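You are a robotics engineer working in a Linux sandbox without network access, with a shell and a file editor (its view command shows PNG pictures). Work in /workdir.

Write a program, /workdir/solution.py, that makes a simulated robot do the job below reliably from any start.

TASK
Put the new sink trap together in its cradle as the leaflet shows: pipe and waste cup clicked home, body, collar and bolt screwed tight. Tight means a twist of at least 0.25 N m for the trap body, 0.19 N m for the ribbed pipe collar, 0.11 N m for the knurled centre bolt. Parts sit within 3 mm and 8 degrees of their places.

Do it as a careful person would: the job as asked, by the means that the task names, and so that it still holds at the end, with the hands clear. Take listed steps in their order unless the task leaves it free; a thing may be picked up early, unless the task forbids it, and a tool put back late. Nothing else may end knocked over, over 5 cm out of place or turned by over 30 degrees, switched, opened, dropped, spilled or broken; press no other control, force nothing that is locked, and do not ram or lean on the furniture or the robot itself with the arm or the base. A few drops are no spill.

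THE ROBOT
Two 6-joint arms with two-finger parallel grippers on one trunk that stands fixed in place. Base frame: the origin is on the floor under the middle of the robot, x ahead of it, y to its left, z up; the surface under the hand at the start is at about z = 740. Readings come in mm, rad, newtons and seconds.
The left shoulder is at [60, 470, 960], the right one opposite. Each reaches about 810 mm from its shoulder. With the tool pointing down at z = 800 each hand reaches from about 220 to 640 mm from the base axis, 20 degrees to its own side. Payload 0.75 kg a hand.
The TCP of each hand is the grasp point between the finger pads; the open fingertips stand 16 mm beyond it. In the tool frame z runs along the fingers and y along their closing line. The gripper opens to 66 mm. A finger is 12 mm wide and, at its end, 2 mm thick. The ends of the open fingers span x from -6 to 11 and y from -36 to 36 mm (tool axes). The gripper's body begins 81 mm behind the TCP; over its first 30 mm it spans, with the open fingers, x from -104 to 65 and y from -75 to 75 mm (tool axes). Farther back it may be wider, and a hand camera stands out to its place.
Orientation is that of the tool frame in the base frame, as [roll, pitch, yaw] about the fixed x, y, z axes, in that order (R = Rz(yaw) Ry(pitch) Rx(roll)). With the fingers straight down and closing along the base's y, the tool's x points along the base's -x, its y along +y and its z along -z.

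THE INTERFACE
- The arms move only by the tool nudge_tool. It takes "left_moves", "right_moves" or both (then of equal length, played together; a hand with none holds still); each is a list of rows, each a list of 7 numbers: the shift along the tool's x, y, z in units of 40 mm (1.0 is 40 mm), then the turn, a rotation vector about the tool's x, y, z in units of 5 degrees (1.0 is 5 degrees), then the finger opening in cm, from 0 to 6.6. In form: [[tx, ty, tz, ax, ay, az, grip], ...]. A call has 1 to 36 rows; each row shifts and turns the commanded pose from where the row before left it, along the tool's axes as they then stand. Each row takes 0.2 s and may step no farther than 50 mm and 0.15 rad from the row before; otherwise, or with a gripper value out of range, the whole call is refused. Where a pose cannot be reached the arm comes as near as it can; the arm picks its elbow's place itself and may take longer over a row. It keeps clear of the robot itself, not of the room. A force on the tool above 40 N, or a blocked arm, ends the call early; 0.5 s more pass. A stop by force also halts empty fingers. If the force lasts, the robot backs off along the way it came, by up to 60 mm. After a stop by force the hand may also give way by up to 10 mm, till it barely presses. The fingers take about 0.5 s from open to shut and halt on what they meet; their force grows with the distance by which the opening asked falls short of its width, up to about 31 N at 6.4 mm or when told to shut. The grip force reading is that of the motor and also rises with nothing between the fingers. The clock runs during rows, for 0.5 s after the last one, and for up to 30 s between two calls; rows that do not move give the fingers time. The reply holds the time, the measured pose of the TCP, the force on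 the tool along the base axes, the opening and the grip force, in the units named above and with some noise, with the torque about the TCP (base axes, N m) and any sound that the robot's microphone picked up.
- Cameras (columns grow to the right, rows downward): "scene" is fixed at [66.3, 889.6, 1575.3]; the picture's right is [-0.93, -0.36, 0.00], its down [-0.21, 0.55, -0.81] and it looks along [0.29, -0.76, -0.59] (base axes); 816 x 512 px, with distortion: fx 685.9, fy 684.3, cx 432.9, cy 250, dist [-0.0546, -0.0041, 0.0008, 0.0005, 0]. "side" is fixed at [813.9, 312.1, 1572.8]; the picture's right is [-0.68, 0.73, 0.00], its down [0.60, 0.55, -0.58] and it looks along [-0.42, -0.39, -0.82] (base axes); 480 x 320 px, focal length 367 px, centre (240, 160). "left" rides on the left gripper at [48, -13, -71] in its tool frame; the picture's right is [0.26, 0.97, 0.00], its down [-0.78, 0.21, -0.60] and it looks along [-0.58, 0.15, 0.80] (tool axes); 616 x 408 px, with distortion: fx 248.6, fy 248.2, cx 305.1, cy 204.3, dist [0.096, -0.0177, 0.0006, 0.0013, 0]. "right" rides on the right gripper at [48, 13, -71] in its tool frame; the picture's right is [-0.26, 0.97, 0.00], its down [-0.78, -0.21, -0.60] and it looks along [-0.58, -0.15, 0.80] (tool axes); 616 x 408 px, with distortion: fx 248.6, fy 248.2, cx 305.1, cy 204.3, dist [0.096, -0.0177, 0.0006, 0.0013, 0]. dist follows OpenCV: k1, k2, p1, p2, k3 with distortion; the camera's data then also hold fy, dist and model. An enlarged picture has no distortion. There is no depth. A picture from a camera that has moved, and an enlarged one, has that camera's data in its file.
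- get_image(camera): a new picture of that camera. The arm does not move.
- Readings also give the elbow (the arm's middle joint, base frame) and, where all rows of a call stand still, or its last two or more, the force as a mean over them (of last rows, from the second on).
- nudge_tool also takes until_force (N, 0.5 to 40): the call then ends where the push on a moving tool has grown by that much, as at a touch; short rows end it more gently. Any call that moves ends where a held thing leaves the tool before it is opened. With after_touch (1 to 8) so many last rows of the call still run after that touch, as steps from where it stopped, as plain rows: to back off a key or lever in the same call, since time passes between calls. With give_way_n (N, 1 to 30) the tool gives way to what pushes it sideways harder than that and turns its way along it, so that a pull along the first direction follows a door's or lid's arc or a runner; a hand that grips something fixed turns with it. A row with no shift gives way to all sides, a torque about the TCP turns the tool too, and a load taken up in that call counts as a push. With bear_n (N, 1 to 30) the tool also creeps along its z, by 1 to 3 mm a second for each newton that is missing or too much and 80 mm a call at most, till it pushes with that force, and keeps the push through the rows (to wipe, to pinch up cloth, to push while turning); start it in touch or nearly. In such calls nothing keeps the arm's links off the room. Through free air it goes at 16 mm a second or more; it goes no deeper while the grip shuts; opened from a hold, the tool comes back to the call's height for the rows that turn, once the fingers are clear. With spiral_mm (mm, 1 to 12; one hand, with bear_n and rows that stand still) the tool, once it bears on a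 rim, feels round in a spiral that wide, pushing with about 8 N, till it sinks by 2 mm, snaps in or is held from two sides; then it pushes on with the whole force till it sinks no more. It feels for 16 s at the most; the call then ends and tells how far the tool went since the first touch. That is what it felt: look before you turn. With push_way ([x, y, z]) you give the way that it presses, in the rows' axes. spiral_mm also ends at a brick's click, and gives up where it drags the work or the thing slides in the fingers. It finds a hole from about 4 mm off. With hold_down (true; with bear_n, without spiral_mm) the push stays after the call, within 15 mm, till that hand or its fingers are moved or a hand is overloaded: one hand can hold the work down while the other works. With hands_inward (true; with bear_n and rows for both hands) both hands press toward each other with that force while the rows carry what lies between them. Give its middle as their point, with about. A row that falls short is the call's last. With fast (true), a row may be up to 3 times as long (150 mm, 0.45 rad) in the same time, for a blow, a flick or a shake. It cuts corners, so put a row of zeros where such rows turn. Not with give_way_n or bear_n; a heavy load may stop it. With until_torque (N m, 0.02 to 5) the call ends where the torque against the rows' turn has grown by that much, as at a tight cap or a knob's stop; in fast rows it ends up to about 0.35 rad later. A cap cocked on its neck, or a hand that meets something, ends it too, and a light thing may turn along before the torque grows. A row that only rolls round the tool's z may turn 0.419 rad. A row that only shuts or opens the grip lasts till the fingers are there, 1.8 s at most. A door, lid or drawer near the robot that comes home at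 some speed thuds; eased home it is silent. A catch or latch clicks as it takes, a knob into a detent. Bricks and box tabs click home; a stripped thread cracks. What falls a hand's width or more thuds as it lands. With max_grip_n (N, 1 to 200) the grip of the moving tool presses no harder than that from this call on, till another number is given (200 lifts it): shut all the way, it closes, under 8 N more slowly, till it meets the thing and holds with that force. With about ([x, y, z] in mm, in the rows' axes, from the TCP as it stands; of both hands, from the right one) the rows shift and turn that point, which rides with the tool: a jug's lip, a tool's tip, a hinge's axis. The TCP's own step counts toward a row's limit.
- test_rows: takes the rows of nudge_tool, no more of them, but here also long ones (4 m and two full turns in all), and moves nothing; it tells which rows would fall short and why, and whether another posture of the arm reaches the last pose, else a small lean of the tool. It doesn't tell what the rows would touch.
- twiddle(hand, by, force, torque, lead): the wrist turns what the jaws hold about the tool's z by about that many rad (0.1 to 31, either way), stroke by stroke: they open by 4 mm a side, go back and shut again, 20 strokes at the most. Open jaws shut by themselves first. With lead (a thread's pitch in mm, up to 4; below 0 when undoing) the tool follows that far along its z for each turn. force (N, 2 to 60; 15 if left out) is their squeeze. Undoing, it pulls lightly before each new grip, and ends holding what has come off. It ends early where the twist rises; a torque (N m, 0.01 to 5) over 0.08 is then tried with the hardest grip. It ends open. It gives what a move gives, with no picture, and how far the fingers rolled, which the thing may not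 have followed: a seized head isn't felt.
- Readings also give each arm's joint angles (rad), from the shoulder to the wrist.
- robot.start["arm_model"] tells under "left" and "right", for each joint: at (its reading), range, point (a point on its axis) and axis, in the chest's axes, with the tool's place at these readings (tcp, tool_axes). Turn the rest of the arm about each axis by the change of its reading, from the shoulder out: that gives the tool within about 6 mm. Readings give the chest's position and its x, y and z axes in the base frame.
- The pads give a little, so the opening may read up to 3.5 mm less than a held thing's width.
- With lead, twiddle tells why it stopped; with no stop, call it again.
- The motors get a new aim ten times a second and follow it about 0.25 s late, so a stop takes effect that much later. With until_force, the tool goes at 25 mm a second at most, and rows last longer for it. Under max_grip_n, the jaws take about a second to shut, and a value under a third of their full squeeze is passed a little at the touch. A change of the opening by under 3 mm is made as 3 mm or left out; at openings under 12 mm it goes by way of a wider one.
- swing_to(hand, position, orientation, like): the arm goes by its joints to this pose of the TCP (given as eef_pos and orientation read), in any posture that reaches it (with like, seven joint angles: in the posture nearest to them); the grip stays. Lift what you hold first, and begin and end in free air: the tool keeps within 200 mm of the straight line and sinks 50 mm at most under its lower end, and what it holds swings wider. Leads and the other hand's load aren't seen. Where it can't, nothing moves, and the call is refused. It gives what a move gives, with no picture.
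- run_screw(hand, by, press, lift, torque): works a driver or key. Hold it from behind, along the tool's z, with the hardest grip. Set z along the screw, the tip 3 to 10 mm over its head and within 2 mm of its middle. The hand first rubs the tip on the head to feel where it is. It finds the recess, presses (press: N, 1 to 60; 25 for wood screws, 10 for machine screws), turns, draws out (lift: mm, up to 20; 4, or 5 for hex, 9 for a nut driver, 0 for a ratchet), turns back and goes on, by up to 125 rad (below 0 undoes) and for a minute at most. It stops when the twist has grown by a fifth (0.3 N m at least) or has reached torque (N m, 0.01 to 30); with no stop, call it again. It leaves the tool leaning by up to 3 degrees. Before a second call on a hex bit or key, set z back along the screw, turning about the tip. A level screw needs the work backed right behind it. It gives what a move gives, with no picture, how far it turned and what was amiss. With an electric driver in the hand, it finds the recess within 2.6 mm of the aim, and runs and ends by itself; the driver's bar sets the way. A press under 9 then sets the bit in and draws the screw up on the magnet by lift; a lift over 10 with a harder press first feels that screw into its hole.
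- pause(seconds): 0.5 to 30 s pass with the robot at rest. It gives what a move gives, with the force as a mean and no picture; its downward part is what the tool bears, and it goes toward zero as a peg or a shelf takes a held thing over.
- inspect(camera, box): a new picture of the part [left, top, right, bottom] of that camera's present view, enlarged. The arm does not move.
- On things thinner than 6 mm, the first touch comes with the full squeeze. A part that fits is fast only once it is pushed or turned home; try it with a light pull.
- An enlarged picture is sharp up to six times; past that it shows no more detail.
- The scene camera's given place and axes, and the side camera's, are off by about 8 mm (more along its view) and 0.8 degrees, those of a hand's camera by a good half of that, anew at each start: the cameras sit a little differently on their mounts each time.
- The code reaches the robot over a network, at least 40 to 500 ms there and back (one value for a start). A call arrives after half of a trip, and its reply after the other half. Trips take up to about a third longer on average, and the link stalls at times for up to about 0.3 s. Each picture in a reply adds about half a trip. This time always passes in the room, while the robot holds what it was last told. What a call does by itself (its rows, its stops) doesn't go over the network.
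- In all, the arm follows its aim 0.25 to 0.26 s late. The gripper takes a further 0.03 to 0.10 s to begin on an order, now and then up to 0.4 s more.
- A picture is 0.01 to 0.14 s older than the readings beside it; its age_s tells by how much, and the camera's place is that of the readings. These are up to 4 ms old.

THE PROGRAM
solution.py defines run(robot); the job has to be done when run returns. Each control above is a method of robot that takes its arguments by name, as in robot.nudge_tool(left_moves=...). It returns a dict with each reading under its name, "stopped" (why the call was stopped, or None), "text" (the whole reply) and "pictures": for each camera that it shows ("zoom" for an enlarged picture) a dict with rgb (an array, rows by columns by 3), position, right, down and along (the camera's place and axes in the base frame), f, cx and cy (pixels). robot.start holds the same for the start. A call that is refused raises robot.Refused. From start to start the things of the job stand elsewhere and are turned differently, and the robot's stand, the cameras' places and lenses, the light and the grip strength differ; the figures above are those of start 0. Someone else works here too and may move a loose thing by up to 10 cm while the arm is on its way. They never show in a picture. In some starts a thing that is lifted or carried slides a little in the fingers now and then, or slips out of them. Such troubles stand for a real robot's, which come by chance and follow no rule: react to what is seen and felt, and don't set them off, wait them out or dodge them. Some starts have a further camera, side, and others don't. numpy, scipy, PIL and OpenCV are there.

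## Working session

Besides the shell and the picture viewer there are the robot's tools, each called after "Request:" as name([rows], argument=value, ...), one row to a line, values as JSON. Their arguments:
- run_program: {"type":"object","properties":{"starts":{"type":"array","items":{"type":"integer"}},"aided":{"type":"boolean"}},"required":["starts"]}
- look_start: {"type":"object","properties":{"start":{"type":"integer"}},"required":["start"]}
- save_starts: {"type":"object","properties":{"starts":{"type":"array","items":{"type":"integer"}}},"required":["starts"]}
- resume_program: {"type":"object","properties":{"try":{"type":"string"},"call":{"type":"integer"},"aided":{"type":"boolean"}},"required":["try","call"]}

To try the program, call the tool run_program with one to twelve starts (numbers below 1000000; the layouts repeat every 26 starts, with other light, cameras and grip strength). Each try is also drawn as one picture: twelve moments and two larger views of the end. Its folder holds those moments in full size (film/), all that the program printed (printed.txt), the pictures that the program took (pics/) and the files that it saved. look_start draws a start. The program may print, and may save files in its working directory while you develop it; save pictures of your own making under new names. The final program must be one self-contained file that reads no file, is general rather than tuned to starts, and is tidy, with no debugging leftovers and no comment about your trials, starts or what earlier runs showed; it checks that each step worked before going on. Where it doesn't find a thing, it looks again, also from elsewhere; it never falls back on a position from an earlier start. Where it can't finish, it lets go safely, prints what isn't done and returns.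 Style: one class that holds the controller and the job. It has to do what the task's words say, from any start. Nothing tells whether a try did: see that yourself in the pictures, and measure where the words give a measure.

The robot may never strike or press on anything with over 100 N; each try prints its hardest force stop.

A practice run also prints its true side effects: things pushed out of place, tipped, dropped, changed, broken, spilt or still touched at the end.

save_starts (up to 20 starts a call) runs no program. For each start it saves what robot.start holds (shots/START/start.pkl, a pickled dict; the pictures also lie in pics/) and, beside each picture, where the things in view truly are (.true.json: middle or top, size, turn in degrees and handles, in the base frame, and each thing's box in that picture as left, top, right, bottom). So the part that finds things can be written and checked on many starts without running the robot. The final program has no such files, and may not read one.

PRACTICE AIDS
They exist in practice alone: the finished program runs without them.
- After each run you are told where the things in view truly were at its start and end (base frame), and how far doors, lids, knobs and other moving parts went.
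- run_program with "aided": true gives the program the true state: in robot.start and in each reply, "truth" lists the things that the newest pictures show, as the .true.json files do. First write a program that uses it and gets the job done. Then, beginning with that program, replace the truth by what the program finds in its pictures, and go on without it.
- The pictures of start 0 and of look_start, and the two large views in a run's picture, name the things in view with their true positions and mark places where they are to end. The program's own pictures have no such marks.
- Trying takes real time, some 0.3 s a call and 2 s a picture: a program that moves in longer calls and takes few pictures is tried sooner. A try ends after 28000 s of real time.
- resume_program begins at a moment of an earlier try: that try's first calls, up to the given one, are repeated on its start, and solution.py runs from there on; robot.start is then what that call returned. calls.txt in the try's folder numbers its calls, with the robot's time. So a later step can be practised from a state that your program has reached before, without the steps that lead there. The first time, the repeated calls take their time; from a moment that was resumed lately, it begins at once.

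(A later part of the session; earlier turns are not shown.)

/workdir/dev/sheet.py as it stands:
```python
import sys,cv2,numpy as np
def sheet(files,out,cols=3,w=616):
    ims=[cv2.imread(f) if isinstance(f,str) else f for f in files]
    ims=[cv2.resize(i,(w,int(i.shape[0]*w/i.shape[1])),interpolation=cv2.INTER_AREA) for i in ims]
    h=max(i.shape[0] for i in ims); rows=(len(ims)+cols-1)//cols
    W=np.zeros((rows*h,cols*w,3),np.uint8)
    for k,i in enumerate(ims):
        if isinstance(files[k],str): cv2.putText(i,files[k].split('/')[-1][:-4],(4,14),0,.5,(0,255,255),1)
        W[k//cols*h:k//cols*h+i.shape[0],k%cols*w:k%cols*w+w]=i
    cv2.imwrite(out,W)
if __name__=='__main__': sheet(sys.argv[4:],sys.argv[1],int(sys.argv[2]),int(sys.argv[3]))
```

```bash
cd /workdir; cat src/d_parts.py src/e_arm.py src/g_job.py
```

```text
# ---------------------------------------------------------------- the things, in mm, each from its foot

TABLE_Z, BOARD_Z = 740.0, 750.0


def ring(outer, inner, height, colour):
    return [lathe([(inner, 0), (outer, 0), (outer, height), (inner, height)], colour)]


def block(low, high, colour, **options):
    plan = [(low[0], low[1]), (high[0], low[1]), (high[0], high[1]), (low[0], high[1])]
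    return prism([(*p, low[2]) for p in plan], [(*p, high[2]) for p in plan], colour, **options)


def fingers(gap):
    """Both fingers at an opening, in the tool's frame."""
    def section(side, z, x0, x1, y0, y1):
        return [(x, side * (gap / 2 + y), z) for x, y in ((x0, y0), (x1, y0), (x1, y1), (x0, y1))]
    return [prism(section(side, -26, -16.2, 16.8, 4.0, 19.4), section(side, 16, -1.9, 8.05, 0.2, 2.0), BLACK,
                  skip=('bottom',)) for side in (1, -1)]


SHAPES = {
    'bowl': [lathe([(0, 0), (29, 0), (29, 40, 'c'), (24.5, 40), (24.5, 45, 'x'), (24.3, 55), (23.6, 56, 'c'),
                    (21.4, 56, 'c'), (21.4, 37), (26, 36), (26, 3), (0, 3)], WHITE)],
    'seal': ring(29.5, 25.4, 3.5, RED),
    'body': [lathe([(25, 0), (29.5, 0), (29.5, 16, 'c'), (28, 16), (28, 54.3), (20.4, 63), (20.4, 69, 'x'),
                    (20.2, 79), (19.8, 80, 'c'), (16.4, 80, 'c'), (16.4, 60.4), (25, 53)], WHITE),
             lathe([(17.1, 20), (17.1, 44, 'x'), (17.4, 57.4), (17, 58.6, 'c'), (14.4, 58.6, 'c'), (14.4, 20)], WHITE,
                   pose((0, 0, 37.3), turn(90 * DEG * Y)))],
    'pipe': [lathe([(13.4, 0), (14.7, 0), (16, 1.3), (16, 93.7), (14.7, 95), (13.4, 95, 'c')], STEEL)],
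    'washer': ring(20, 16.5, 6.5, BLUE),
    'collar': [lathe([(21, 0), (25.5, 0), (25.5, 21), (24.9, 22.3), (23.6, 22.8), (16.4, 22.8, 'c'), (16.4, 19.7),
                      (21, 19.7)], WHITE)],
    'cup': [lathe([(16.4, 0), (20.5, 0), (20.5, 24.6), (29, 30, 'c'), (29, 44, 'c'), (24.5, 44), (24.5, 47, 'c'),
                   (21.9, 47, 'c'), (21.9, 20), (8, 20), (8, 34, 'c'), (3.5, 34, 'c'), (3.5, 20), (0, 20), (0, 18),
                   (16.4, 18)], WHITE)],
    'gasket': ring(29.5, 25.1, 4.5, BLACK),
    'flange': [lathe([(3.9, 0), (19.5, 0), (21.4, 12.6), (30, 12.6), (30, 14, 'c'), (20.3, 14, 'c'), (19, 2.6),
                      (3.9, 2.6, 'c')], CHROME)],
    'bolt': [lathe([(0, 0), (3, 0), (3, 11), (8, 11), (9, 12), (9, 37.5), (7.8, 40), (0, 40)], BRASS)],
    'stopper': [lathe([(9.5, 0), (14.2, 0), (14.2, 12), (27, 12), (27, 18.4, 'c'), (20, 21.6), (0, 22), (0, 12),
                       (9.5, 12)], CHROME)],
}

# For each part in the leaflet's order: the height and the width at which it is gripped, how far along the fingers
# it lies then, the height of its foot above the board in the finished trap, and how far it slides to get there.
PARTS = {
    'seal': Record(height=1.75, width=59, depth=11, seat=40, way=16),
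    'body': Record(height=71, width=41, depth=6, seat=43, way=13),
    'pipe': Record(height=80, width=32, depth=4, seat=100, way=23),
    'washer': Record(height=3.25, width=40, depth=10, seat=123, way=72),
    'collar': Record(height=13, width=52, depth=8, seat=110, way=85),
    'cup': Record(height=37, width=58, depth=7, seat=177, way=18),
    'gasket': Record(height=2.25, width=59, depth=11, seat=221, way=3),
    'flange': Record(height=13.3, width=60, depth=10, seat=213, way=13),
    'bolt': Record(height=30, width=18, depth=9, seat=205, way=22),
    'stopper': Record(height=15.2, width=54, depth=9, seat=233, way=12),
}
TILTS, AZIMUTHS = np.arange(0, 66, 5) * DEG, np.arange(0, 360, 7.5) * DEG

# The board's frame has its origin under the cradle's middle and its long side along y.
BOARD_LOW, BOARD_HIGH = np.array([-210, -360, -10]), np.array([120, 360, 0])
BOARD = [block(BOARD_LOW, BOARD_HIGH, TEAL, skip=('side',), hides=False)]
RAILS = {'seal': (-125, 140, 34, 14), 'washer': (10, 160, 24, 9), 'gasket': (-130, -175, 34, 14)}
RAIL_HEIGHT = 9.0
FITTINGS = ring(46, 30, 20, TEAL) + placed(ring(9, 3.5, 10, TEAL), pose((-5, -160, 0))) + [
    block((x - length, y + side * apart - 2, 0), (x + length, y + side * apart + 2, RAIL_HEIGHT), TEAL, hides=False)
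    for x, y, length, apart in RAILS.values() for side in (1, -1)]
# The table, and the room behind the board that is kept free for the leaflet.
SURROUNDINGS = [block((-260, -900, -60), (600, 900, -10), WHITE, hides=False),
                prism([(140, -500, -10), (600, -500, -10), (600, 500, -10), (140, 500, -10)],
                      [(260, -500, 280), (600, -500, 280), (600, 500, 280), (260, 500, 280)], WHITE, hides=False)]


# ---------------------------------------------------------------- the arms

HANDS = ('left', 'right')
OTHER = {'left': 'right', 'right': 'left'}
SHOULDERS = {'left': pose((60, 470, 960)), 'right': pose((60, -470, 960))}
JOINT_SIGNS = {'left': np.array([-1, 1, 1, -1, 1, -1]), 'right': np.ones(6)}
JOINTS = (((0, 0, 0), Z), ((0, 0, 0), Y), ((60, 0, 300), Y), ((0, 0, 300), Z), ((0, 0, 0), Y), ((0, 0, 0), Z))
UPPER_ARM, CRANK, FOREARM, WRIST = np.hypot(60, 300), np.arctan2(60, 300), 300.0, 199.8
# The limits keep the elbow from stretching out and the wrist from straightening, where the arm loses its way.
LOWEST = np.array([-2.2, -1.6, CRANK + 0.27, -2.95, 0.17, -2.95])
HIGHEST = np.array([2.2, 1.15, 2.9, 2.95, 2.1, 2.95])
STIFFNESS = np.array([43, 265, 227, 10.4, 37, 10.4])  # N m / rad
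OPEN = 66.0


def links(q):
    """The frames of the six joints and of the tool, from the shoulder."""
    frames = [np.eye(4)]
    for (offset, axis), angles in zip(JOINTS, np.moveaxis(q, -1, 0)):
        frames.append(frames[-1] @ pose(offset) @ spun(axis, angles))
    return frames[1:] + [frames[-1] @ pose(WRIST * Z)]


def postures(tools):
    """The joint angles for poses of the tool given from the shoulder. What is too far gets a stretched elbow."""
    wrist = tools[..., :3, 3] - WRIST * tools[..., :3, 2]
    span = np.minimum(norm(wrist), UPPER_ARM + FOREARM)
    slope = np.arctan2(norm(wrist[..., :2]), wrist[..., 2])
    upper, lower = (np.arccos(np.clip((a * a + span * span - b * b) / (2 * a * span), -1, 1))
                    for a, b in ((UPPER_ARM, FOREARM), (FOREARM, UPPER_ARM)))
    rest = spun(Y, -slope - lower) @ spun(Z, -heading(wrist)) @ tools
    return np.stack([heading(wrist), slope - upper - CRANK, upper + lower + CRANK, heading(rest[..., :3, 2]),
                     lean(rest), np.arctan2(rest[..., 2, 1], -rest[..., 2, 0])], -1)


def leeway(q):
    """How far the joint nearest to its limit is from it."""
    return np.minimum(q - LOWEST, HIGHEST - q).min(-1)


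def slack(q, sides):
    """How far a joint's aim lies from its angle: the sag under the arm's weight, and the friction that the joint
    has to overcome toward the side (-1 to 1) to which it is moving."""
    frames = links(q)
    elbow, wrist, tool = (norm(frames[i][..., :2, 3]) * np.sign(np.cos(heading(frames[i][..., :3, 3]) - q[..., 0]))
                          for i in (2, 4, 6))
    load = (7.6 * elbow + 8.3 * wrist + 3.75 * tool) / 1000
    sag, friction = np.zeros_like(q), np.ones_like(q) * (2.7, 8.0, 6.5, 2.5, 2.7, 2.5)
    sag[..., 1], sag[..., 2] = -5.5 - 2.85 * load, -6
    friction[..., 1] += 1.6 * load
    return (sag + friction * sides) / 1000


def tool_axes(azimuth, tilt):
    """The tool pointing down, tilted toward an azimuth, with its camera on the lower side."""
    return spun(Z, azimuth) @ spun(Y, np.pi - np.asarray(tilt))


def hand_balls(hand, gap):
    """Balls (x, y, z, radius) that cover the hand, in the tool's frame; the fingers come first."""
    balls = []
    for z, radius in ((15, 1), (10, 1.6), (3, 2.6), (-6, 3.8), (-18, 5.5), (-32, 8), (-50, 10), (-68, 10)):
        back = 16 - max(z, -50)
        for x, side in itertools.product((-2.5 - 0.34 * back + radius, 8.5 + 0.3 * back - radius), (1, -1)):
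            balls.append((x, side * (gap / 2 + 0.06 * back + radius), z, radius))
    side = -1 if hand == 'left' else 1
    balls += [(0, y, -91, 22) for y in np.linspace(-62, 62, 6)]
    balls += [(53, 14 * side, -79, 15), (33, 10 * side, -95, 12), (0, 0, -125, 31), (0, 0, -165, 35), (0, 0, -200, 38),
              (-50, 0, -125, 22), (-82, 0, -120, 33)]
    return np.array(balls)


def hand_solids(hand, gap):
    """What of the hand can get in a camera's way, in the tool's frame."""
    def section(side, z, x0, x1, y0, y1):
        return [(x, side * (gap / 2 + y), z) for x, y in ((x0, y0), (x1, y0), (x1, y1), (x0, y1))]
    solids = [prism(section(side, -75, -34, 32, 6, 38), section(side, 16.5, -2.4, 8.6, 0, 2.4), BLACK) for side in (1, -1)]
    return solids + [block((-20, -78, -105), (20, 78, -75), BLACK), block((-32, -32, -230), (32, 32, -105), BLACK),
                     block((-115, -25, -155), (-32, 25, -90), BLACK), block((20, -28, -105), (68, 28, -76), BLACK)]


def outer_points(solids):
    """Points round the outer corners of lathes."""
    circle = np.linspace(0, 2 * np.pi, 10, endpoint=False)
    points = []
    for solid in solids:
        outer = (solid.normals[:, 0] > 0.3) & (norm(solid.sides) > 1.3)
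        heights = {(r, z) for start, side in zip(solid.corners[outer], solid.sides[outer])
                   for r, z in start + np.linspace(0, 1, int(norm(side) / 30) + 2)[:, None] * side}
        points += [carry(solid.at, np.c_[r * np.cos(circle), r * np.sin(circle), z + 0 * circle]) for r, z in heights]
    return np.concatenate(points)


def clearance(balls, solids, far=60.0):
    """How far each ball (x, y, z, radius) is from the nearest solid, lathes taken as filled; far at the most."""
    flat = balls.reshape(-1, 4)
    result = np.full(len(flat), far)
    for solid in solids:
        near = norm(flat[:, :3] - carry(solid.at, solid.middle)) - flat[:, 3] < solid.radius + result
        points = carry(inverse(solid.at), flat[near, :3])
        if solid.planes is not None:
            away = (points @ solid.normals.T - solid.planes).max(1)
        else:
            outer = solid.normals[:, 0] > 0.05
            (r, z), (dr, dz) = solid.corners[outer].T, solid.sides[outer].T
            out = norm(points[:, :2])[:, None] - r - dr * np.clip((points[:, 2:] - z) / dz, 0, 1)
            up = np.maximum(z - points[:, 2:], points[:, 2:] - z - dz)
            away = (np.hypot(np.maximum(out, 0), np.maximum(up, 0)) + np.minimum(np.maximum(out, up), 0)).min(1)
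        result[near] = np.minimum(result[near], away - flat[near, 3])
    return result.reshape(balls.shape[:-1])


def balls_at(poses, balls):
    """Balls given in a frame, at each of its poses."""
    places = balls[:, :3] @ np.swapaxes(poses[..., :3, :3], -1, -2) + poses[..., None, :3, 3]
    return np.concatenate([places, np.broadcast_to(balls[:, 3:], places.shape[:-1] + (1,))], -1)

    # -------- taking parts

    @staticmethod
    def grips(name):
        """Poses of the tool that grip a part across its axis, in the part's frame, by tilt and azimuth."""
        part = PARTS[name]
        return pose(part.height * Z) @ tool_axes(AZIMUTHS, TILTS[:, None]) @ pose((-3, 0, -part.depth))

    @staticmethod
    def stand_off(tools):
        """Where the tool waits and looks before it closes in."""
        return shifted(tools, 45 * unit(Z - tools[..., :3, 2]))

    def pick_costs(self, hand, name, at):
        solids = self.obstacles([name]) + placed(SHAPES[name], at)
        tools, gap = at @ self.grips(name), min(OPEN, PARTS[name].width + 16)
        return sum(weight * self.awkwardness(hand, poses, gap, solids)
                   for weight, poses in ((1, tools), (0.2, self.stand_off(tools)), (0.2, shifted(tools, 30 * Z))))

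    def fit_costs(self, hand, name):
        solids = self.obstacles([name])
        tools, gap = self.seat(name) @ self.grips(name), min(OPEN, PARTS[name].width + 10)
        return sum(weight * self.awkwardness(hand, shifted(tools, rise * Z), gap, solids)
                   for weight, rise in ((0.7, 0), (0.7, PARTS[name].way + 10)))

    def seat(self, name):
        return pose(self.board[:3, 3] + PARTS[name].seat * Z)
```

```bash
cd /workdir; cat src/f_control.py
```

```text
# ---------------------------------------------------------------- the controller and the job

class Setback(Exception):
    """A step didn't go as it should."""


class TrapFitter:
    """Puts the trap together. One Kalman filter holds where the parts and cameras are and how each arm's true pose
    differs from its readings; every picture feeds it. The board's pose is the fixed point that the rest refers to."""

    def __init__(self, robot):
        self.robot, self.reply = robot, robot.start
        self.cameras = [name for name in robot.start['pictures'] if name not in HANDS]
        self.first_views = {name: make_view(picture) for name, picture in robot.start['pictures'].items()}
        self.arms = {hand: Record(q=None, aim=None, sides=np.zeros(6), offsets=np.zeros(6), opening=OPEN, gap=OPEN,
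                                  held=None) for hand in HANDS}
        names = [(hand, piece) for hand in HANDS for piece in ('base', 'joints', 'tip')] + self.cameras + list(SHAPES)
        self.slots = {name: slice(6 * i, 6 * i + 6) for i, name in enumerate(names)}
        self.doubt = np.zeros((6 * len(names), 6 * len(names)))
        self.frames, self.board = {}, None
        self.take_in(robot.start)
        for hand, arm in self.arms.items():
            arm.aim = arm.q + slack(arm.q, 0)
            arm.given_mount = inverse(self.read_pose(hand)) @ self.first_views[hand].given
            arm.mount = self.true_mount(self.first_views[hand], arm)
            self.assume((hand, 'base'), SHOULDERS[hand], freedom((13, 13, 4), 0.6, 0.5))
            self.assume((hand, 'joints'), np.eye(4), np.diag((1, 0.7, 0.7, 2.6, 2.2, 2.6)) * DEG)
            self.assume((hand, 'tip'), np.eye(4), freedom(0.7, 0.5, 0.3))
        for camera in self.cameras:
            self.assume(camera, self.first_views[camera].given, freedom((14, 14, 18), 1.0, 1.0))
        for camera, view in self.first_views.items():
            self.label(view, camera)

    # -------- readings

    def read_pose(self, hand):
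        axes = Rotation.from_euler('xyz', self.reply[hand + '_orientation']).as_matrix()
        return pose(self.reply[hand + '_eef_pos'], axes)

    def take_in(self, reply):
        """Keep a reply's readings. The joint angles are coarse, so the tool's pose sharpens them."""
        self.reply = reply
        for hand, arm in self.arms.items():
            q = np.delete(reply[hand + '_joint angles'], 2) * JOINT_SIGNS[hand]
            tool = SHOULDERS[hand] @ links(q)[6]
            weight = np.repeat((1 / 0.1, 1 / 0.0015), 3)
            slopes = self.joint_leverage(SHOULDERS[hand], q, tool[:3, 3]) * weight[:, None]
            miss = difference(tool, self.read_pose(hand)) * weight
            q = q + np.linalg.solve(slopes.T @ slopes + np.eye(6) / 0.001 ** 2, slopes.T @ miss)
            if arm.q is not None:
                tip = self.slots[hand, 'tip']
                self.doubt[tip, tip] += freedom(0.3, 0.06, 0.06) ** 2 * min(1, norm(q - arm.q) / 0.5)
            arm.q, arm.gap = q, reply[hand + '_finger_gap']

    # -------- what is known of the arms and the things

    @staticmethod
    def true_mount(view, arm):
        """Where a hand's camera truly sits, from how it sees the open fingers."""
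        view.pose = arm.given_mount
        found = fit(fingers(arm.gap), np.eye(4), [view], freedom(4.5, 0.35, 0.35))
        return inverse(found.pose) @ arm.given_mount

    @staticmethod
    def joint_leverage(base, q, about):
        return np.array([leverage(base @ frame, about)[:, 3:] @ axis for frame, (_, axis) in zip(links(q), JOINTS)]).T

    def assume(self, name, frame, loose):
        """Start afresh on something's pose, with so much freedom along its own axes."""
        slot = self.slots[name]
        self.frames[name] = frame
        self.doubt[slot], self.doubt[:, slot] = 0, 0
        self.doubt[slot, slot] = loose @ loose.T

    def tool(self, hand, q=None):
        """The tool's true pose, now or at other joint readings."""
        arm = self.arms[hand]
        return self.frames[hand, 'base'] @ links((arm.q if q is None else q) + arm.offsets)[6] @ self.frames[hand, 'tip']

    def posture(self, hand, tools):
        """The joint readings at which the tool truly has these poses."""
        from_shoulder = inverse(self.frames[hand, 'base']) @ tools @ inverse(self.frames[hand, 'tip'])
        return postures(from_shoulder) - self.arms[hand].offsets

    def holder(self, name):
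        return next((hand for hand, arm in self.arms.items() if arm.held == name), None)

    def where(self, name):
        hand = self.holder(name)
        return self.tool(hand) @ self.frames[name] if hand else self.frames[name]

    def shape(self, name):
        """A part's solids; a rubber ring is squashed by the fingers that hold it."""
        hand = self.holder(name)
        if not hand or name not in RAILS:
            return SHAPES[name]
        line = unit(self.frames[name][1, :3] * (1, 1, 0))
        squash = max(0, 1 - self.arms[hand].gap / PARTS[name].width)
        return placed(SHAPES[name], pose(axes=np.eye(3) - squash * np.outer(line, line)))

    def known_parts(self):
        return [name for name in SHAPES if name in self.frames]

    def arm_slopes(self, hand, q, about):
        """How a point fixed to the hand depends on the filter's unknowns."""
        slopes, base = np.zeros((6, len(self.doubt))), self.frames[hand, 'base']
        slopes[:, self.slots[hand, 'base']] = leverage(base, about)
        slopes[:, self.slots[hand, 'joints']] = self.joint_leverage(base, q + self.arms[hand].offsets, about)
        slopes[:, self.slots[hand, 'tip']] = leverage(self.tool(hand, q), about)
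        return slopes

    def slopes(self, name, view, about):
        """How a thing's pose as a view sees it depends on the filter's unknowns. The board has no name."""
        slopes = np.zeros((6, len(self.doubt)))
        if view.camera in HANDS:
            slopes -= self.arm_slopes(view.camera, view.q[view.camera], about)
        else:
            slopes[:, self.slots[view.camera]] -= leverage(self.frames[view.camera], about)
        if name:
            slopes[:, self.slots[name]] += leverage(self.seen_at(name, view), about)
            hand = self.holder(name)
            if hand:
                slopes += self.arm_slopes(hand, view.q[hand], about)
        return slopes

    def seen_at(self, name, view):
        hand = self.holder(name)
        return self.tool(hand, view.q[hand]) @ self.frames[name] if hand else self.frames[name]

    def amend(self, change):
        for name, slot in self.slots.items():
            if name[1:] == ('joints',):
                self.arms[name[0]].offsets += change[slot]
            elif name in self.frames:
                self.frames[name] = self.frames[name] @ pose(change[slot][:3], turn(change[slot][3:]))

    # -------- looking

    def label(self, view, camera):
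        """Note with a view how the arms stood when it was taken."""
        view.camera = camera
        view.q = {hand: arm.q for hand, arm in self.arms.items()}
        view.gaps = {hand: arm.gap for hand, arm in self.arms.items()}
        if camera in HANDS:
            tool = inverse(SHOULDERS[camera]) @ view.given @ inverse(self.arms[camera].given_mount)
            view.q[camera] = postures(tool)
        return self.orient(view)

    def orient(self, view):
        """Give a view its camera's pose as best known now."""
        camera = view.camera
        view.pose = self.tool(camera, view.q[camera]) @ self.arms[camera].mount if camera in HANDS else self.frames[camera]
        return view

    def look(self, camera, points=None, border=10):
        """A new picture; with points, enlarged to what lies within a border (mm) round them."""
        whole = Record(**vars(self.first_views[camera]))
        whole.q = {hand: arm.q for hand, arm in self.arms.items()}
        self.orient(whole)
        if points is not None and in_picture(whole, points).any():
            pixels = project(whole, points[(points - whole.pose[:3, 3]) @ whole.pose[:3, 2] > 10])
            margin = border / pixel_size(whole, points.mean(0))
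            low, high = np.maximum(pixels.min(0) - margin, 0), np.minimum(pixels.max(0) + margin, whole.size)
            half = whole.size * np.clip(((high - low) / whole.size).max(), 1 / 6, 1) / 2
            middle = np.clip((low + high) / 2, half, whole.size - half)
            if half[0] < 0.42 * whole.size[0]:
                box = [int(value) for value in (*(middle - half), *(middle + half))]
                return self.label(make_view(self.robot.inspect(camera=camera, box=box)['pictures']['zoom']), camera)
        return self.label(make_view(self.robot.get_image(camera=camera)['pictures'][camera]), camera)

    def arm_solids(self, view):
        """The robot, as far as it can hide things in a view."""
        solids = []
        for hand, arm in self.arms.items():
            pieces = hand_solids(hand, view.gaps[hand])
            solids += placed(pieces[:2] if hand == view.camera else pieces, self.tool(hand, view.q[hand]))
            frames = [self.frames[hand, 'base'] @ frame for frame in links(view.q[hand] + arm.offsets)]
            solids += placed([block((-35, -35, -30), (70, 35, 340), BLACK)], frames[1])
            solids += placed([block((-35, -35, -30), (35, 35, 320), BLACK)], frames[2])
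        return solids

    def in_the_way(self, view, but=()):
        solids = self.arm_solids(view) + placed(FITTINGS, self.board)
        for name in self.known_parts():
            if name not in but:
                solids += placed(SHAPES[name], self.seen_at(name, view))
        return solids

    def measure(self, view, name, solids, at, about, others, least):
        """Fit solids to a view within what the filter allows, and take the result in if it is good enough."""
        slopes = self.slopes(name, view, about)
        sight = about - view.pose[:3, 3]
        depth = np.r_[0.003 * sight, 0, 0, 0]
        floor = freedom(0.06 + 0.3 * pixel_size(view, about), *[0.25 if name else 0.06] * 2) ** 2 + np.outer(depth, depth)
        prior = slopes @ self.doubt @ slopes.T + floor
        found = fit(solids, at, [view], np.linalg.cholesky(prior), carry(inverse(at), about), others)
        found.good = found.score > least and found.count > 25 and found.strain < 40
        if found.good:
            gain = self.doubt @ slopes.T @ np.linalg.inv(prior)
            self.amend(gain @ found.change)
            self.doubt -= gain @ (prior - found.spread) @ gain.T
            self.doubt = (self.doubt + self.doubt.T) / 2
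            self.orient(view)
        return found

    def see(self, view, name, least=0.45):
        """Check and sharpen a part's pose in a view."""
        at = self.seen_at(name, self.orient(view))
        return self.measure(view, name, self.shape(name), at, carry(at, SHAPES[name][0].middle),
                            self.in_the_way(view, [name]), least)

    def see_board(self, view, names=(), least=0.45):
        """Sharpen a camera's pose by the board, and by parts that are taken to be just where they are believed."""
        solids = placed(BOARD, self.board)
        for name in names:
            solids += placed(SHAPES[name], self.frames[name])
        others = self.in_the_way(self.orient(view), names)
        points = outline(solids, view, 8, others).points
        about = np.median(points, 0) if len(points) else self.board[:3, 3]
        return self.measure(view, None, solids, np.eye(4), about, others, least)

    # -------- moving

    def play(self, hand, aims, **options):
        """Send the motors through these aims. True if nothing stopped them."""
        arm = self.arms[hand]
        stations = [links(arm.aim)[6]]
        for goal in links(aims)[6]:
            change = difference(stations[-1], goal)
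            count = int(max(norm(change[:3]) / 45, norm(change[3:]) / 0.14)) + 1
            stations += [moved(stations[-1], change * k / count, stations[-1][:3, 3]) for k in range(1, count + 1)]
        steps = inverse(np.array(stations[:-1])) @ np.array(stations[1:])
        rows = [[*(step[:3, 3] / 40), *(turn_vector(step) / (5 * DEG)), arm.opening / 10] for step in steps]
        for chunk in np.array_split(np.array(rows), -(-len(rows) // 36)):
            self.take_in(self.robot.nudge_tool(**{hand + '_moves': chunk.tolist()}, **options))
            if self.reply['stopped']:
                arm.aim, arm.sides = arm.q + slack(arm.q, 0), np.zeros(6)
                return False
        arm.aim = aims[-1]
        return True

    def follow(self, hand, path, rest=1, relax=False, **options):
        """Lead the joints through free air along a path, with their sag and friction made up for. Relaxed, they
        then stay where they are; otherwise they go on precisely, but creep."""
        arm = self.arms[hand]
        path = np.concatenate([path] + [path[-1:]] * (rest + 2 * relax))
        sides = []
        for step in np.diff(path, axis=0, prepend=[arm.q]):
            arm.sides = np.clip(arm.sides + step / 0.0005, -1, 1)
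            sides.append(arm.sides)
        if relax:
            arm.sides = sides[-1] = np.zeros(6)
        if not self.play(hand, path + slack(path, np.array(sides)), **options):
            return False
        arm.aim = arm.q + slack(arm.q, arm.sides)
        return np.abs(arm.q - path[-1]).max() < 0.1

    def bear(self, hand, tools, presses, **options):
        """Lead the tool through poses while it presses straight down with so many newtons at each."""
        arm, aims, last = self.arms[hand], [], self.arms[hand].q
        for q, press in zip(self.posture(hand, tools), presses + np.zeros(len(tools))):
            grip = carry(self.tool(hand, q), (3, 0, 8))
            lever = self.joint_leverage(self.frames[hand, 'base'], q + arm.offsets, grip)[2] / 1000
            arm.sides, last = np.clip(arm.sides + (q - last) / 0.002, -1, 1), q
            aims.append(q + slack(q, arm.sides) - press * lever / STIFFNESS)
        return self.play(hand, np.array(aims), **options)

    def glide(self, hand, goal, step=10.0, **options):
        """Go straight to a pose, by so many mm a row."""
        path = self.posture(hand, straight(self.tool(hand), goal, step))
        if leeway(path).min() < -0.12:
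            raise Setback('a pose is out of reach')
        return self.follow(hand, path, **options)

    def settle(self, hand, goal, within=1.0, tries=4):
        """Close in on a pose till the tool is there within so many mm."""
        for _ in range(tries):
            miss = difference(self.tool(hand), goal)
            if norm(miss[:2]) < within and abs(miss[2]) < 1.5 * within and norm(miss[3:]) < 1.5 * DEG:
                return True
            self.glide(hand, goal, rest=2)
        return False

    def set_fingers(self, hand, opening, force=200):
        arm = self.arms[hand]
        arm.opening = float(np.clip(opening, 0, OPEN))
        self.play(hand, arm.aim[None], max_grip_n=force)

    # -------- keeping clear

    def obstacles(self, but=()):
        solids = placed(BOARD + FITTINGS + SURROUNDINGS, self.board)
        for name in self.known_parts():
            if name not in but and not self.holder(name):
                solids += placed(SHAPES[name], self.frames[name])
        return solids

    def arm_balls(self, hand, q, gap=None, load=True):
        """Balls that cover the hand, what it holds and the forearm, at each of some postures."""
        arm = self.arms[hand]
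        balls = hand_balls(hand, arm.gap if gap is None else gap)
        if arm.held and load:
            points = carry(self.frames[arm.held], outer_points(SHAPES[arm.held]))
            balls = np.r_[balls, np.c_[points, np.ones(len(points))]]
        forearm = self.frames[hand, 'base'] @ links(q + arm.offsets)[2]
        return np.concatenate([balls_at(self.tool(hand, q), balls),
                               balls_at(forearm, np.array([(0, 0, z, 36) for z in range(0, 300, 55)]))], -2)

    def room(self, hand, q):
        """The least distance between the arm and anything else, the other arm included, at each of some postures."""
        balls = self.arm_balls(hand, q)
        other = self.arm_balls(OTHER[hand], self.arms[OTHER[hand]].q)
        large, other = balls[:, balls[0, :, 3] > 3, None], other[other[:, 3] > 3]
        apart = norm(large[..., :3] - other[:, :3]) - large[..., 3] - other[:, 3] - 25
        return np.minimum(clearance(balls, self.obstacles()).min(-1), apart.min((-1, -2)))

    def awkwardness(self, hand, tools, gap, solids):
        """What speaks against each of some poses of the tool; infinite where it is out of reach or hits a solid."""
        q = self.posture(hand, tools)
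        costs = np.full(q.shape[:-1], np.inf)
        within = leeway(q) > 0
        if within.any():
            q = q[within]
            gaps = clearance(self.arm_balls(hand, q, gap, load=False), solids, 16.0)
            strain = np.maximum(0.45 - np.minimum(q - LOWEST, HIGHEST - q), 0)
            costs[within] = np.where(gaps.min(1) > 1.5, 0, np.inf) + 0.4 * np.exp(-gaps / 3).sum(1) \
                + 8 * (strain ** 2).sum(1) + 0.04 * q[:, 3] ** 2 + 0.04 * q[:, 5] ** 2
        return costs

    def travel(self, hand, goal, **options):
        """Go to a pose by a way that keeps clear of everything."""
        arm = self.arms[hand]
        start, end = arm.q, self.posture(hand, goal)
        ends = self.room(hand, np.array([start, end]))

        def raised(q, up, back):
            tool = self.tool(hand, q)
            inward = unit((SHOULDERS[hand][:3, 3] - tool[:3, 3]) * (1, 1, 0))
            return np.clip(self.posture(hand, shifted(tool, up * Z + back * inward)), LOWEST, HIGHEST)

        def route(corners):
            path = []
            for a, b in zip(corners, corners[1:]):
                tools = links(np.linspace(a, b, 12))[6][:, :3, 3]
                count = int(max(norm(np.diff(tools, axis=0)).sum() / 26, np.abs(b - a).max() / 0.1)) + 1
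                path.append(np.linspace(a, b, count + 1)[1:])
            return np.concatenate(path)

        lifts = ((0, 0), (50, 0), (100, 0), (170, 20), (250, 50), (60, 100), (160, 150), (280, 180))
        routes = sorted((route([start] + [raised(q, *lift) for q, lift in zip((start, end), pair) if any(lift)] + [end])
                         for pair in itertools.product(lifts, lifts)), key=len)
        best, best_path = -np.inf, None
        for path in routes:
            places = self.tool(hand, np.r_[[start], path])[:, :3, 3]
            wanted = np.minimum(30, np.minimum(ends[0] + 0.15 * norm(places[1:] - places[0]),
                                               ends[1] + 0.15 * norm(places[1:] - places[-1])))
            spare = (self.room(hand, path) - wanted).min()
            if spare > best:
                best, best_path = spare, path
            if best > -1:
                break
        if best < -12:
            raise Setback('there is no free way for the arm')
        if not self.follow(hand, best_path, **options):
            raise Setback('the arm was held up on its way')
```

```bash
cd /workdir; cat dev/lab.py dev/common.py dev/last.sh dev/bundle.py
```

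```text
"""Development helpers: an aided subclass with logging."""
from common import *
from t_kin0 import NM
class Lab(TrapFitter):
    def __init__(self,robot):
        self.n=0; self.truth={}
        super().__init__(robot)
        self.note_truth(robot.start)
    def note_truth(self,r):
        for t in r.get('truth') or []: self.truth[NM.get(t['name'],t['name'])]=t
    def seed(self,s=None):
        tr={NM.get(k,k):t for k,t in truth(s).items()} if s is not None else {}
        tr.update(self.truth)
        c=tr['teal trap board']['centre']; self.board=pose((c[0]+45,c[1],750))
        for n in SHAPES:
            t=tr[n]
            if t['tilt']>3: 
                self.assume(n,pose((*t['centre'][:2],t['centre'][2]-7)),freedom(4,12,0)); continue
            T=pose([*t['centre'][:2],759 if n in RAILS else 750],turn(Z*t['yaw']*DEG*(n=='body')))
            self.assume(n,T@pose((-14.5,0,0)) if n=='body' else T,freedom((.5,.5,.1),.1,2*(n=='body')))
        flat=[n for n in SHAPES if tr[n]['tilt']<=3]
        for c,v in self.first_views.items():
            for k in range(2):
                P=self.doubt.copy(); r=self.see_board(v,flat,.35)
                if k==0: self.doubt=P
            print('register',c,'%.2f'%r.score,end='; ')
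    def shot(self,view,names,text=''):
        self.orient(view); im=draw(view,[placed(self.shape(n),self.seen_at(n,view)) for n in names],self.in_the_way(view,names),text=text,spacing=7)
        self.n+=1; cv2.imwrite('dbg_%03d.jpg'%self.n,im)
    def state(self): return {k:v for k,v in vars(self).items() if k not in('robot',)}
    def plan(self,h,name,tilt=None):
        a,b=self.pick_costs(h,name,self.frames[name]),self.fit_costs(h,name)
        c=a.min(1)+b.min(1)+.5*(TILTS-.6)**2; i=np.argmin(c) if tilt is None else np.argmin(abs(TILTS-tilt*DEG))
        print('plan',h,name,'tilt %d'%round(TILTS[i]/DEG),'costs',a.min(1)[i].round(2),b.min(1)[i].round(2),'az',AZIMUTHS[a[i].argmin()]/DEG,AZIMUTHS[b[i].argmin()]/DEG)
        G=self.grips(name)[i]; return G[a[i].argmin()],G[b[i].argmin()]
    def pts(self,name): return carry(self.where(name),outer_points(SHAPES[name]))
    def loosen(self,name,shift,tilt,spin=0):
        s=self.slots[name]; self.doubt[s,s]+=freedom(shift,tilt,spin)**2
    def rep(self,v,name,tag='',least=.45):
        r=self.see(v,name,least); T=self.where(name)
        print('  see',name,tag,v.camera,'%.2f n%d st%.1f'%(r.score,r.count,r.strain),'at',(T[:3,3]-self.board[:3,3]).round(1),'tilt',(T[:2,2]/DEG).round(1),'yaw %.0f'%(heading(T[:3,0])/DEG) if name=='body' else '')
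        return r
    def near(self,h,name,G):
        self.arms[h].opening=min(OPEN,PARTS[name].width+16)
        self.travel(h,self.stand_off(self.frames[name]@G),rest=2)
        self.loosen(name,(1,1,.1),.1)
        v=self.look(h,self.pts(name)); self.rep(v,name,'near'); self.shot(v,[name],'near')
        T=self.frames[name]@G; self.glide(h,T,8,rest=2); self.settle(h,T,1.2)
    def hold(self,h,name,shift=1.5,tilt=3):
        self.assume(name,inverse(self.tool(h))@self.frames[name],freedom(shift,tilt,3*(name=='body'))); self.arms[h].held=name
    def drop(self,h,shift=1.5,tilt=3):
        name=self.arms[h].held; T=self.where(name); self.arms[h].held=None; self.assume(name,T,freedom(shift,tilt,3*(name=='body')))
    def say(self,h,tag=''):
        r=self.reply; extra=[l for l in r['text'].split('\n') if not l.startswith(('left_','right_','t:','chest','left joints','right joints'))]
        print('  >',tag,'t',r['t'],'gap',r[h+'_finger_gap'],'gf',r[h+'_grip_force'],'F',r[h+'_contact_force'],'Tq',r[h+'_ft_torque'],'tcp',(self.tool(h)[:3,3]-self.board[:3,3]).round(1),*extra)
    def park(self,h): self.travel(h,pose((280,400*(1 if h=='left' else -1),1030))@tool_axes(0,.1),relax=True)
    def watch(self,h,P,dist=230,elev=12):
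        """put the camera of hand h where it sees P from the side"""
        az=AZIMUTHS[:,None]; tl=np.array([30,40,50])*DEG; R=tool_axes(az,tl)
        eye=P-dist*np.stack([np.cos(az)*np.cos(elev*DEG),np.sin(az)*np.cos(elev*DEG),-np.sin(elev*DEG)+0*az],-1)
        T=shifted(R,eye-(R@self.arms[h].mount)[...,:3,3]); c=self.awkwardness(h,T,66,self.obstacles())+(wrap(az-heading(P-SHOULDERS[h][:3,3])))**2+(tl-(54-elev-16)*DEG)**2*3
        self.travel(h,T[np.unravel_index(c.argmin(),c.shape)],relax=True)
    def save(self,tag): pickle.dump(self.state(),open(f'/workdir/dev/state_{tag}.pkl','wb')); print('saved',tag,self.reply['t'])
    @classmethod
    def resume(cls,robot,tag):
        L=cls.__new__(cls); vars(L).update(pickle.load(open(f'/workdir/dev/state_{tag}.pkl','rb'))); L.robot=robot; return L
    def both(self,cam,names,text='',least=.45):
        v=self.look(cam,np.concatenate([self.pts(n) for n in names]))
        r=[self.rep(v,n,text,least) for n in names]; self.shot(v,names,text); return r
    def pick(self,h,name,G,force=200):
        self.near(h,name,G); self.set_fingers(h,0,force); self.hold(h,name); self.say(h,'shut')
        self.glide(h,shifted(self.tool(h),30*Z)); self.both(h,[name],'lift')
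    def goal(self,h,at,az):
        F=self.frames[self.arms[h].held]; T=at@inverse(F)
        return turned(T,wrap(az-heading(T[:3,2]))*at[:3,2],at[:3,3])
    def arc(self,h,name,at,tilt=None,gap=None):
        G=at@self.grips(name); G=turned(G,-heading(at[:3,0])*Z,at[:3,3])
        c=self.awkwardness(h,G,gap or min(66,PARTS[name].width+14),self.obstacles([name]))
        k=np.argsort(wrap(AZIMUTHS-heading(at[:3,3]-SHOULDERS[h][:3,3])))
        for i in range(len(TILTS)):
            ok=np.isfinite(c[i,k])
            if ok.any(): print('   tilt %2d'%round(TILTS[i]/DEG),''.join('.' if not np.isfinite(x) else str(min(9,int(x*2))) for x in c[i,k]),'from az %.0f'%(wrap(AZIMUTHS[k[0]])/DEG))
    def lower(self,h,to,press,step=2,**o):
        T=self.tool(h); P=straight(T,to,step); P=np.concatenate([P,P[-1:],P[-1:],P[-1:],P[-1:]]); pr=np.r_[np.zeros(len(P)-4),press/3,press*2/3,press,press]
        return self.bear(h,P,pr,**o)
    def swing_about(self,h,name,angle,press,pitch=3,step=6,**o):
        T=self.tool(h); at=self.where(name); n=int(abs(angle)/step)+1; a=np.r_[0,np.linspace(0,angle,n+1)[1:]]
        P=np.array([shifted(turned(T,x*DEG*Z,at[:3,3]),pitch*x/360*Z) for x in a])
        return self.bear(h,P,press,**o)
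    def regrip(self,h,name,az,tilt,force=200):
        """open, swing back to az, shut"""
        arm=self.arms[h]; at=self.where(name); self.bear(h,self.tool(h)[None],0); self.drop(h,1,1.5)
        self.set_fingers(h,PARTS[name].width+14); T=self.tool(h)
        a0=heading(T[:3,2]); t0=np.pi-lean(T); n=int(abs(wrap(az-a0))/DEG/7)+1; p=PARTS[name]
        P=pose(at[:3,3]+p.height*Z)@tool_axes(a0+np.linspace(0,wrap(az-a0),n+1)[1:],np.linspace(t0,tilt,n+1)[1:])@pose((-3,0,-p.depth))
        arm.aim=arm.q+slack(arm.q,arm.sides); self.follow(h,self.posture(h,P),rest=2)
    def stroke(self,h,name,angle,press,parts,limit,pitch=3,**o):
        T=self.tool(h); at=self.where(name); log=[]; self.bear(h,T[None],press)
        for a in np.array_split(np.linspace(0,angle,int(abs(angle)/6)+2)[1:],parts):
            ok=self.bear(h,np.array([shifted(turned(T,x*DEG*Z,at[:3,3]),pitch*x/360*Z) for x in a]),press,**o)
            log.append(self.reply[h+'_ft_torque'][2])
            if not ok or 'ound' in self.reply['text']: self.say(h)
            if log[-1]>limit or not ok: break
        print('  stroke %.0f'%(wrap(heading(self.tool(h)[:3,2])-heading(T[:3,2]))/DEG),log,end=' '); return log[-1]>limit
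    def screw(self,h,o,name,base,hi,lo,tilt,limit,pitch=3,press=4,force=200,fine=0,most=20,look=3):
        """the part sits on its thread's start, held; anchored on base's axis"""
        arm=self.arms[h]; p=PARTS[name]; z=self.where(name)[2,3]; yaw=heading(self.where(name)[:3,0]); total=0
        for k in range(most):
            axis=lambda: np.r_[carry(self.frames[base],(0,0,z-self.frames[base][2,3]))[:2],z]
            self.bear(h,self.tool(h)[None],0); arm.held=None; self.set_fingers(h,p.width+14)
            self.assume(name,pose(axis(),turn(yaw*Z)),freedom((.7,.7,1),.4,15*(name=='body')))
            T=self.tool(h); a0=heading(T[:3,2]); t0=np.pi-lean(T); n=int(abs(wrap(hi*DEG-a0))/DEG/7)+1
            P=pose(axis()+p.height*Z)@tool_axes(a0+np.linspace(0,wrap(hi*DEG-a0),n+1)[1:],np.linspace(t0,tilt*DEG,n+1)[1:])@pose((-3,0,-p.depth))
            arm.aim=arm.q+slack(arm.q,arm.sides); self.follow(h,self.posture(h,P),rest=2)
            if k%look==0 or (k and tight):
                self.loosen(base,(.5,.5,.1),.1); r=self.both(o,[base,name])[1]
                if r.good: z=self.frames[name][2,3]; yaw=heading(self.frames[name][:3,0])
            if k and tight: return True
            self.set_fingers(h,0,force); T=self.tool(h); log=[]; self.bear(h,T[None],press); at=axis()
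            for a in np.array_split(np.linspace(0,lo-hi,int(abs(lo-hi)/5)+2)[1:],6 if k>=fine else 1):
                ok=self.bear(h,np.array([shifted(turned(T,x*DEG*Z,at),pitch*x/360*Z) for x in a]),press)
                log.append(self.reply[h+'_ft_torque'][2])
                if not ok or 'ound' in self.reply['text']: self.say(h)
                tight=log[-1]>limit
                if tight or not ok: break
            d=wrap(heading(self.tool(h)[:3,2])-heading(T[:3,2])); yaw+=d; z+=pitch*d/2/np.pi; total+=d
            print('  stroke %d total %.0f'%(k,total/DEG),log,'gap',arm.gap,'dz %.1f'%(self.tool(h)[2,3]-T[2,3]))
    def top(self,base,h): return pose(carry(self.frames[base],(0,0,h)))
    def bring(self,h,o,name,base,hgt,az,above=10):
        self.travel(h,self.goal(h,self.top(base,hgt+above+8),az),rest=2); self.loosen(base,(.5,.5,.1),.1); self.loosen(name,1,3)
        self.both(h,[name,base]); self.both(o,[name,base])
        print(' settled',self.settle(h,self.goal(h,self.top(base,hgt+3),az),.7,6),(self.where(name)[:3,3]-self.top(base,hgt)[:3,3]).round(1))
    def push(self,h,name,forces):
        for f in forces:
            T=self.tool(h); self.bear(h,np.array([T,T,T]),f); self.say(h,'push %d part z %.1f'%(f,self.where(name)[2,3]-750))
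    def let_go(self,h,name,extra=14):
        self.bear(h,np.array([self.tool(h)]*2),0); self.drop(h,1,1.5); self.set_fingers(h,min(66,self.arms[h].gap+extra)); arm=self.arms[h]; arm.aim=arm.q+slack(arm.q,0)
        self.glide(h,self.stand_off(self.tool(h)))
    def press(self,h,name,forces,sink=1.5):
        T=shifted(self.tool(h),-sink*Z)
        for f in forces:
            self.bear(h,np.array([T,T]),f); self.say(h,'push %d part z %.1f'%(f,self.where(name)[2,3]-750))
            if 'heard' in self.reply['text']: break
        self.bear(h,np.array([T,T]),np.array([f/2,1]))
import sys,json,glob,pickle,os,time
import numpy as np, cv2
sys.path.insert(0,'/workdir/dev')
from sheet import sheet
def load_src(g):
    text=''.join(open(f).read() for f in sorted(glob.glob('/workdir/src/*.py')))
    path='/tmp/all_src_%d.py'%os.getuid()
    if not os.path.exists(path) or open(path).read()!=text: open(path,'w').write(text)
    exec(compile(text,path,'exec'),g)
load_src(globals())
np.set_printoptions(precision=2,suppress=True,linewidth=160)
def load(png):
    j=json.load(open(png[:-4]+'.json')); j['rgb']=cv2.imread(png)[...,::-1]; v=make_view(j); v.name=png; return v
def truth(s):
    d={}
    for f in glob.glob(f'/workdir/shots/{s}/pics/*.true.json'):
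        for t in json.load(open(f))['things']: d[t['name']]=t
    return d
def draw(v,groups,others=(),scale=1,text='',spacing=4):
    im=cv2.resize(v.rgb[...,::-1].astype(np.uint8),None,fx=scale,fy=scale,interpolation=cv2.INTER_CUBIC)
    cols=[(255,0,255),(0,255,0),(0,160,255),(255,255,0),(0,0,255),(255,100,0),(0,255,255)]
    for k,s in enumerate(groups):
        e=outline(s,v,spacing,others)
        for p in e.pixels: cv2.circle(im,tuple(int(x*16) for x in (p+.5)*scale-.5),14,cols[k%7],-1,cv2.LINE_AA,4)
    if text: cv2.putText(im,text,(4,16),0,.5,(0,255,255),1)
    return im
CAMN={h:pose([48,-12.8*s,-71],Rotation.from_matrix(np.array([[.256*s,.967,0],[-.776,.205*s,-.597],[-.577,.153*s,.802]]).T).as_matrix()) for h,s in(('left',1),('right',-1))}
#!/bin/bash
# usage: last.sh cols width  -> sheet of the newest run's dbg pictures
d=$(ls -d /workdir/runs/* | tail -1); python /workdir/dev/sheet.py /tmp/s.jpg ${1:-4} ${2:-420} $d/dbg_*.jpg; echo $d; tail -${3:-1} $d/calls.txt
from common import *
def bundle(fn,p,psig,groups,iters=8,widths=(.9,.7,.5,.4,.3,.25,.2,.2),verbose=True,spacing=1.2):
    """groups: Record(pose,loose,centre,views=[(view,arg)],others)"""
    p=np.array(p,float); p0=p.copy(); psig=np.array(psig,float)*np.ones(len(p)); free=np.nonzero(psig>0)[0]
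    for g in groups:
        if not hasattr(g,'base'): g.base=g.pose; 
        g.about=carry(g.base,g.centre)
        g.state=np.linalg.lstsq(g.loose,np.r_[carry(g.pose,g.centre)-g.about,turn_vector(g.pose[:3,:3]@g.base[:3,:3].T)],rcond=1e-6)[0]
    for it in range(iters):
        w=widths[min(it,len(widths)-1)]; n=len(free); N=n+6*len(groups)
        H=np.eye(N); b=np.r_[-(p-p0)[free]/psig[free],np.concatenate([-g.state for g in groups])]
        for gi,g in enumerate(groups):
            g.pose=moved(g.base,g.loose@g.state,g.about); pivot=carry(g.pose,g.centre); sc=[]; rs=[]
            for v,arg in g.views:
                oth=getattr(v,'others',())
                size=pixel_size(v,getattr(g,'near',pivot)); e=outline(placed(fn(p,arg),g.pose),v,spacing,oth)
                if len(e.points)<5: continue
                J=np.zeros((len(e.points),n))
                for k,i in enumerate(free):
                    for eps in (1e-4,-1e-4,1e-6,-1e-6):
                        q=p.copy(); q[i]+=eps; e2=outline(placed(fn(q,arg),g.pose),v,spacing,oth)
                        if len(e2.points)==len(e.points) and np.abs(e2.points-e.points).max()<.05:
                            J[:,k]=((e2.pixels-e.pixels)*e.across).sum(1)/eps*psig[i]; break
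                step=max(.8,.55*w/size); st,sl=edge_strength(v,e,step,6)
                l,m,r=sl[:,:-2],sl[:,1:-1],sl[:,2:]; peak=(m>=l)&(m>r)
                where=np.arange(-5,6)+np.where(peak,(l-r)/np.minimum(2*(l-2*m+r),-1e-6),0)
                votes=peak*st[:,1:-1]*np.sqrt(m/(sl.max(1,keepdims=True)+1e-6))*np.exp(-.5*(where/1.6)**2); pk=votes.argmax(1); rows=np.arange(len(pk))
                t=votes[rows,pk]; d=where[rows,pk]
                A=np.c_[J,(motion(v,e,pivot)*e.across[...,None]).sum(1)@g.loose]/step
                idx=np.r_[np.arange(n),n+6*gi+np.arange(6)]
                H[np.ix_(idx,idx)]+=A.T@(A*t[:,None]); b[idx]+=A.T@(t*d)
                sc.append(t.mean()); rs.append(np.sqrt((t*d*d).sum()/t.sum())*step)
            g.score=np.mean(sc); g.rms=np.mean(rs)
        x=np.linalg.solve(H,b); p[free]+=x[:n]*psig[free]
        for gi,g in enumerate(groups): g.state=g.state+x[n+6*gi:n+6*gi+6]; g.pose=moved(g.base,g.loose@g.state,g.about)
    sd=np.zeros(len(p)); sd[free]=np.sqrt(np.diag(np.linalg.inv(H))[:n])*psig[free]
    if verbose: print('p',p,'\nsd',sd,'\nscore',np.array([g.score for g in groups]),'\nrms',np.array([g.rms for g in groups]))
    return p
```

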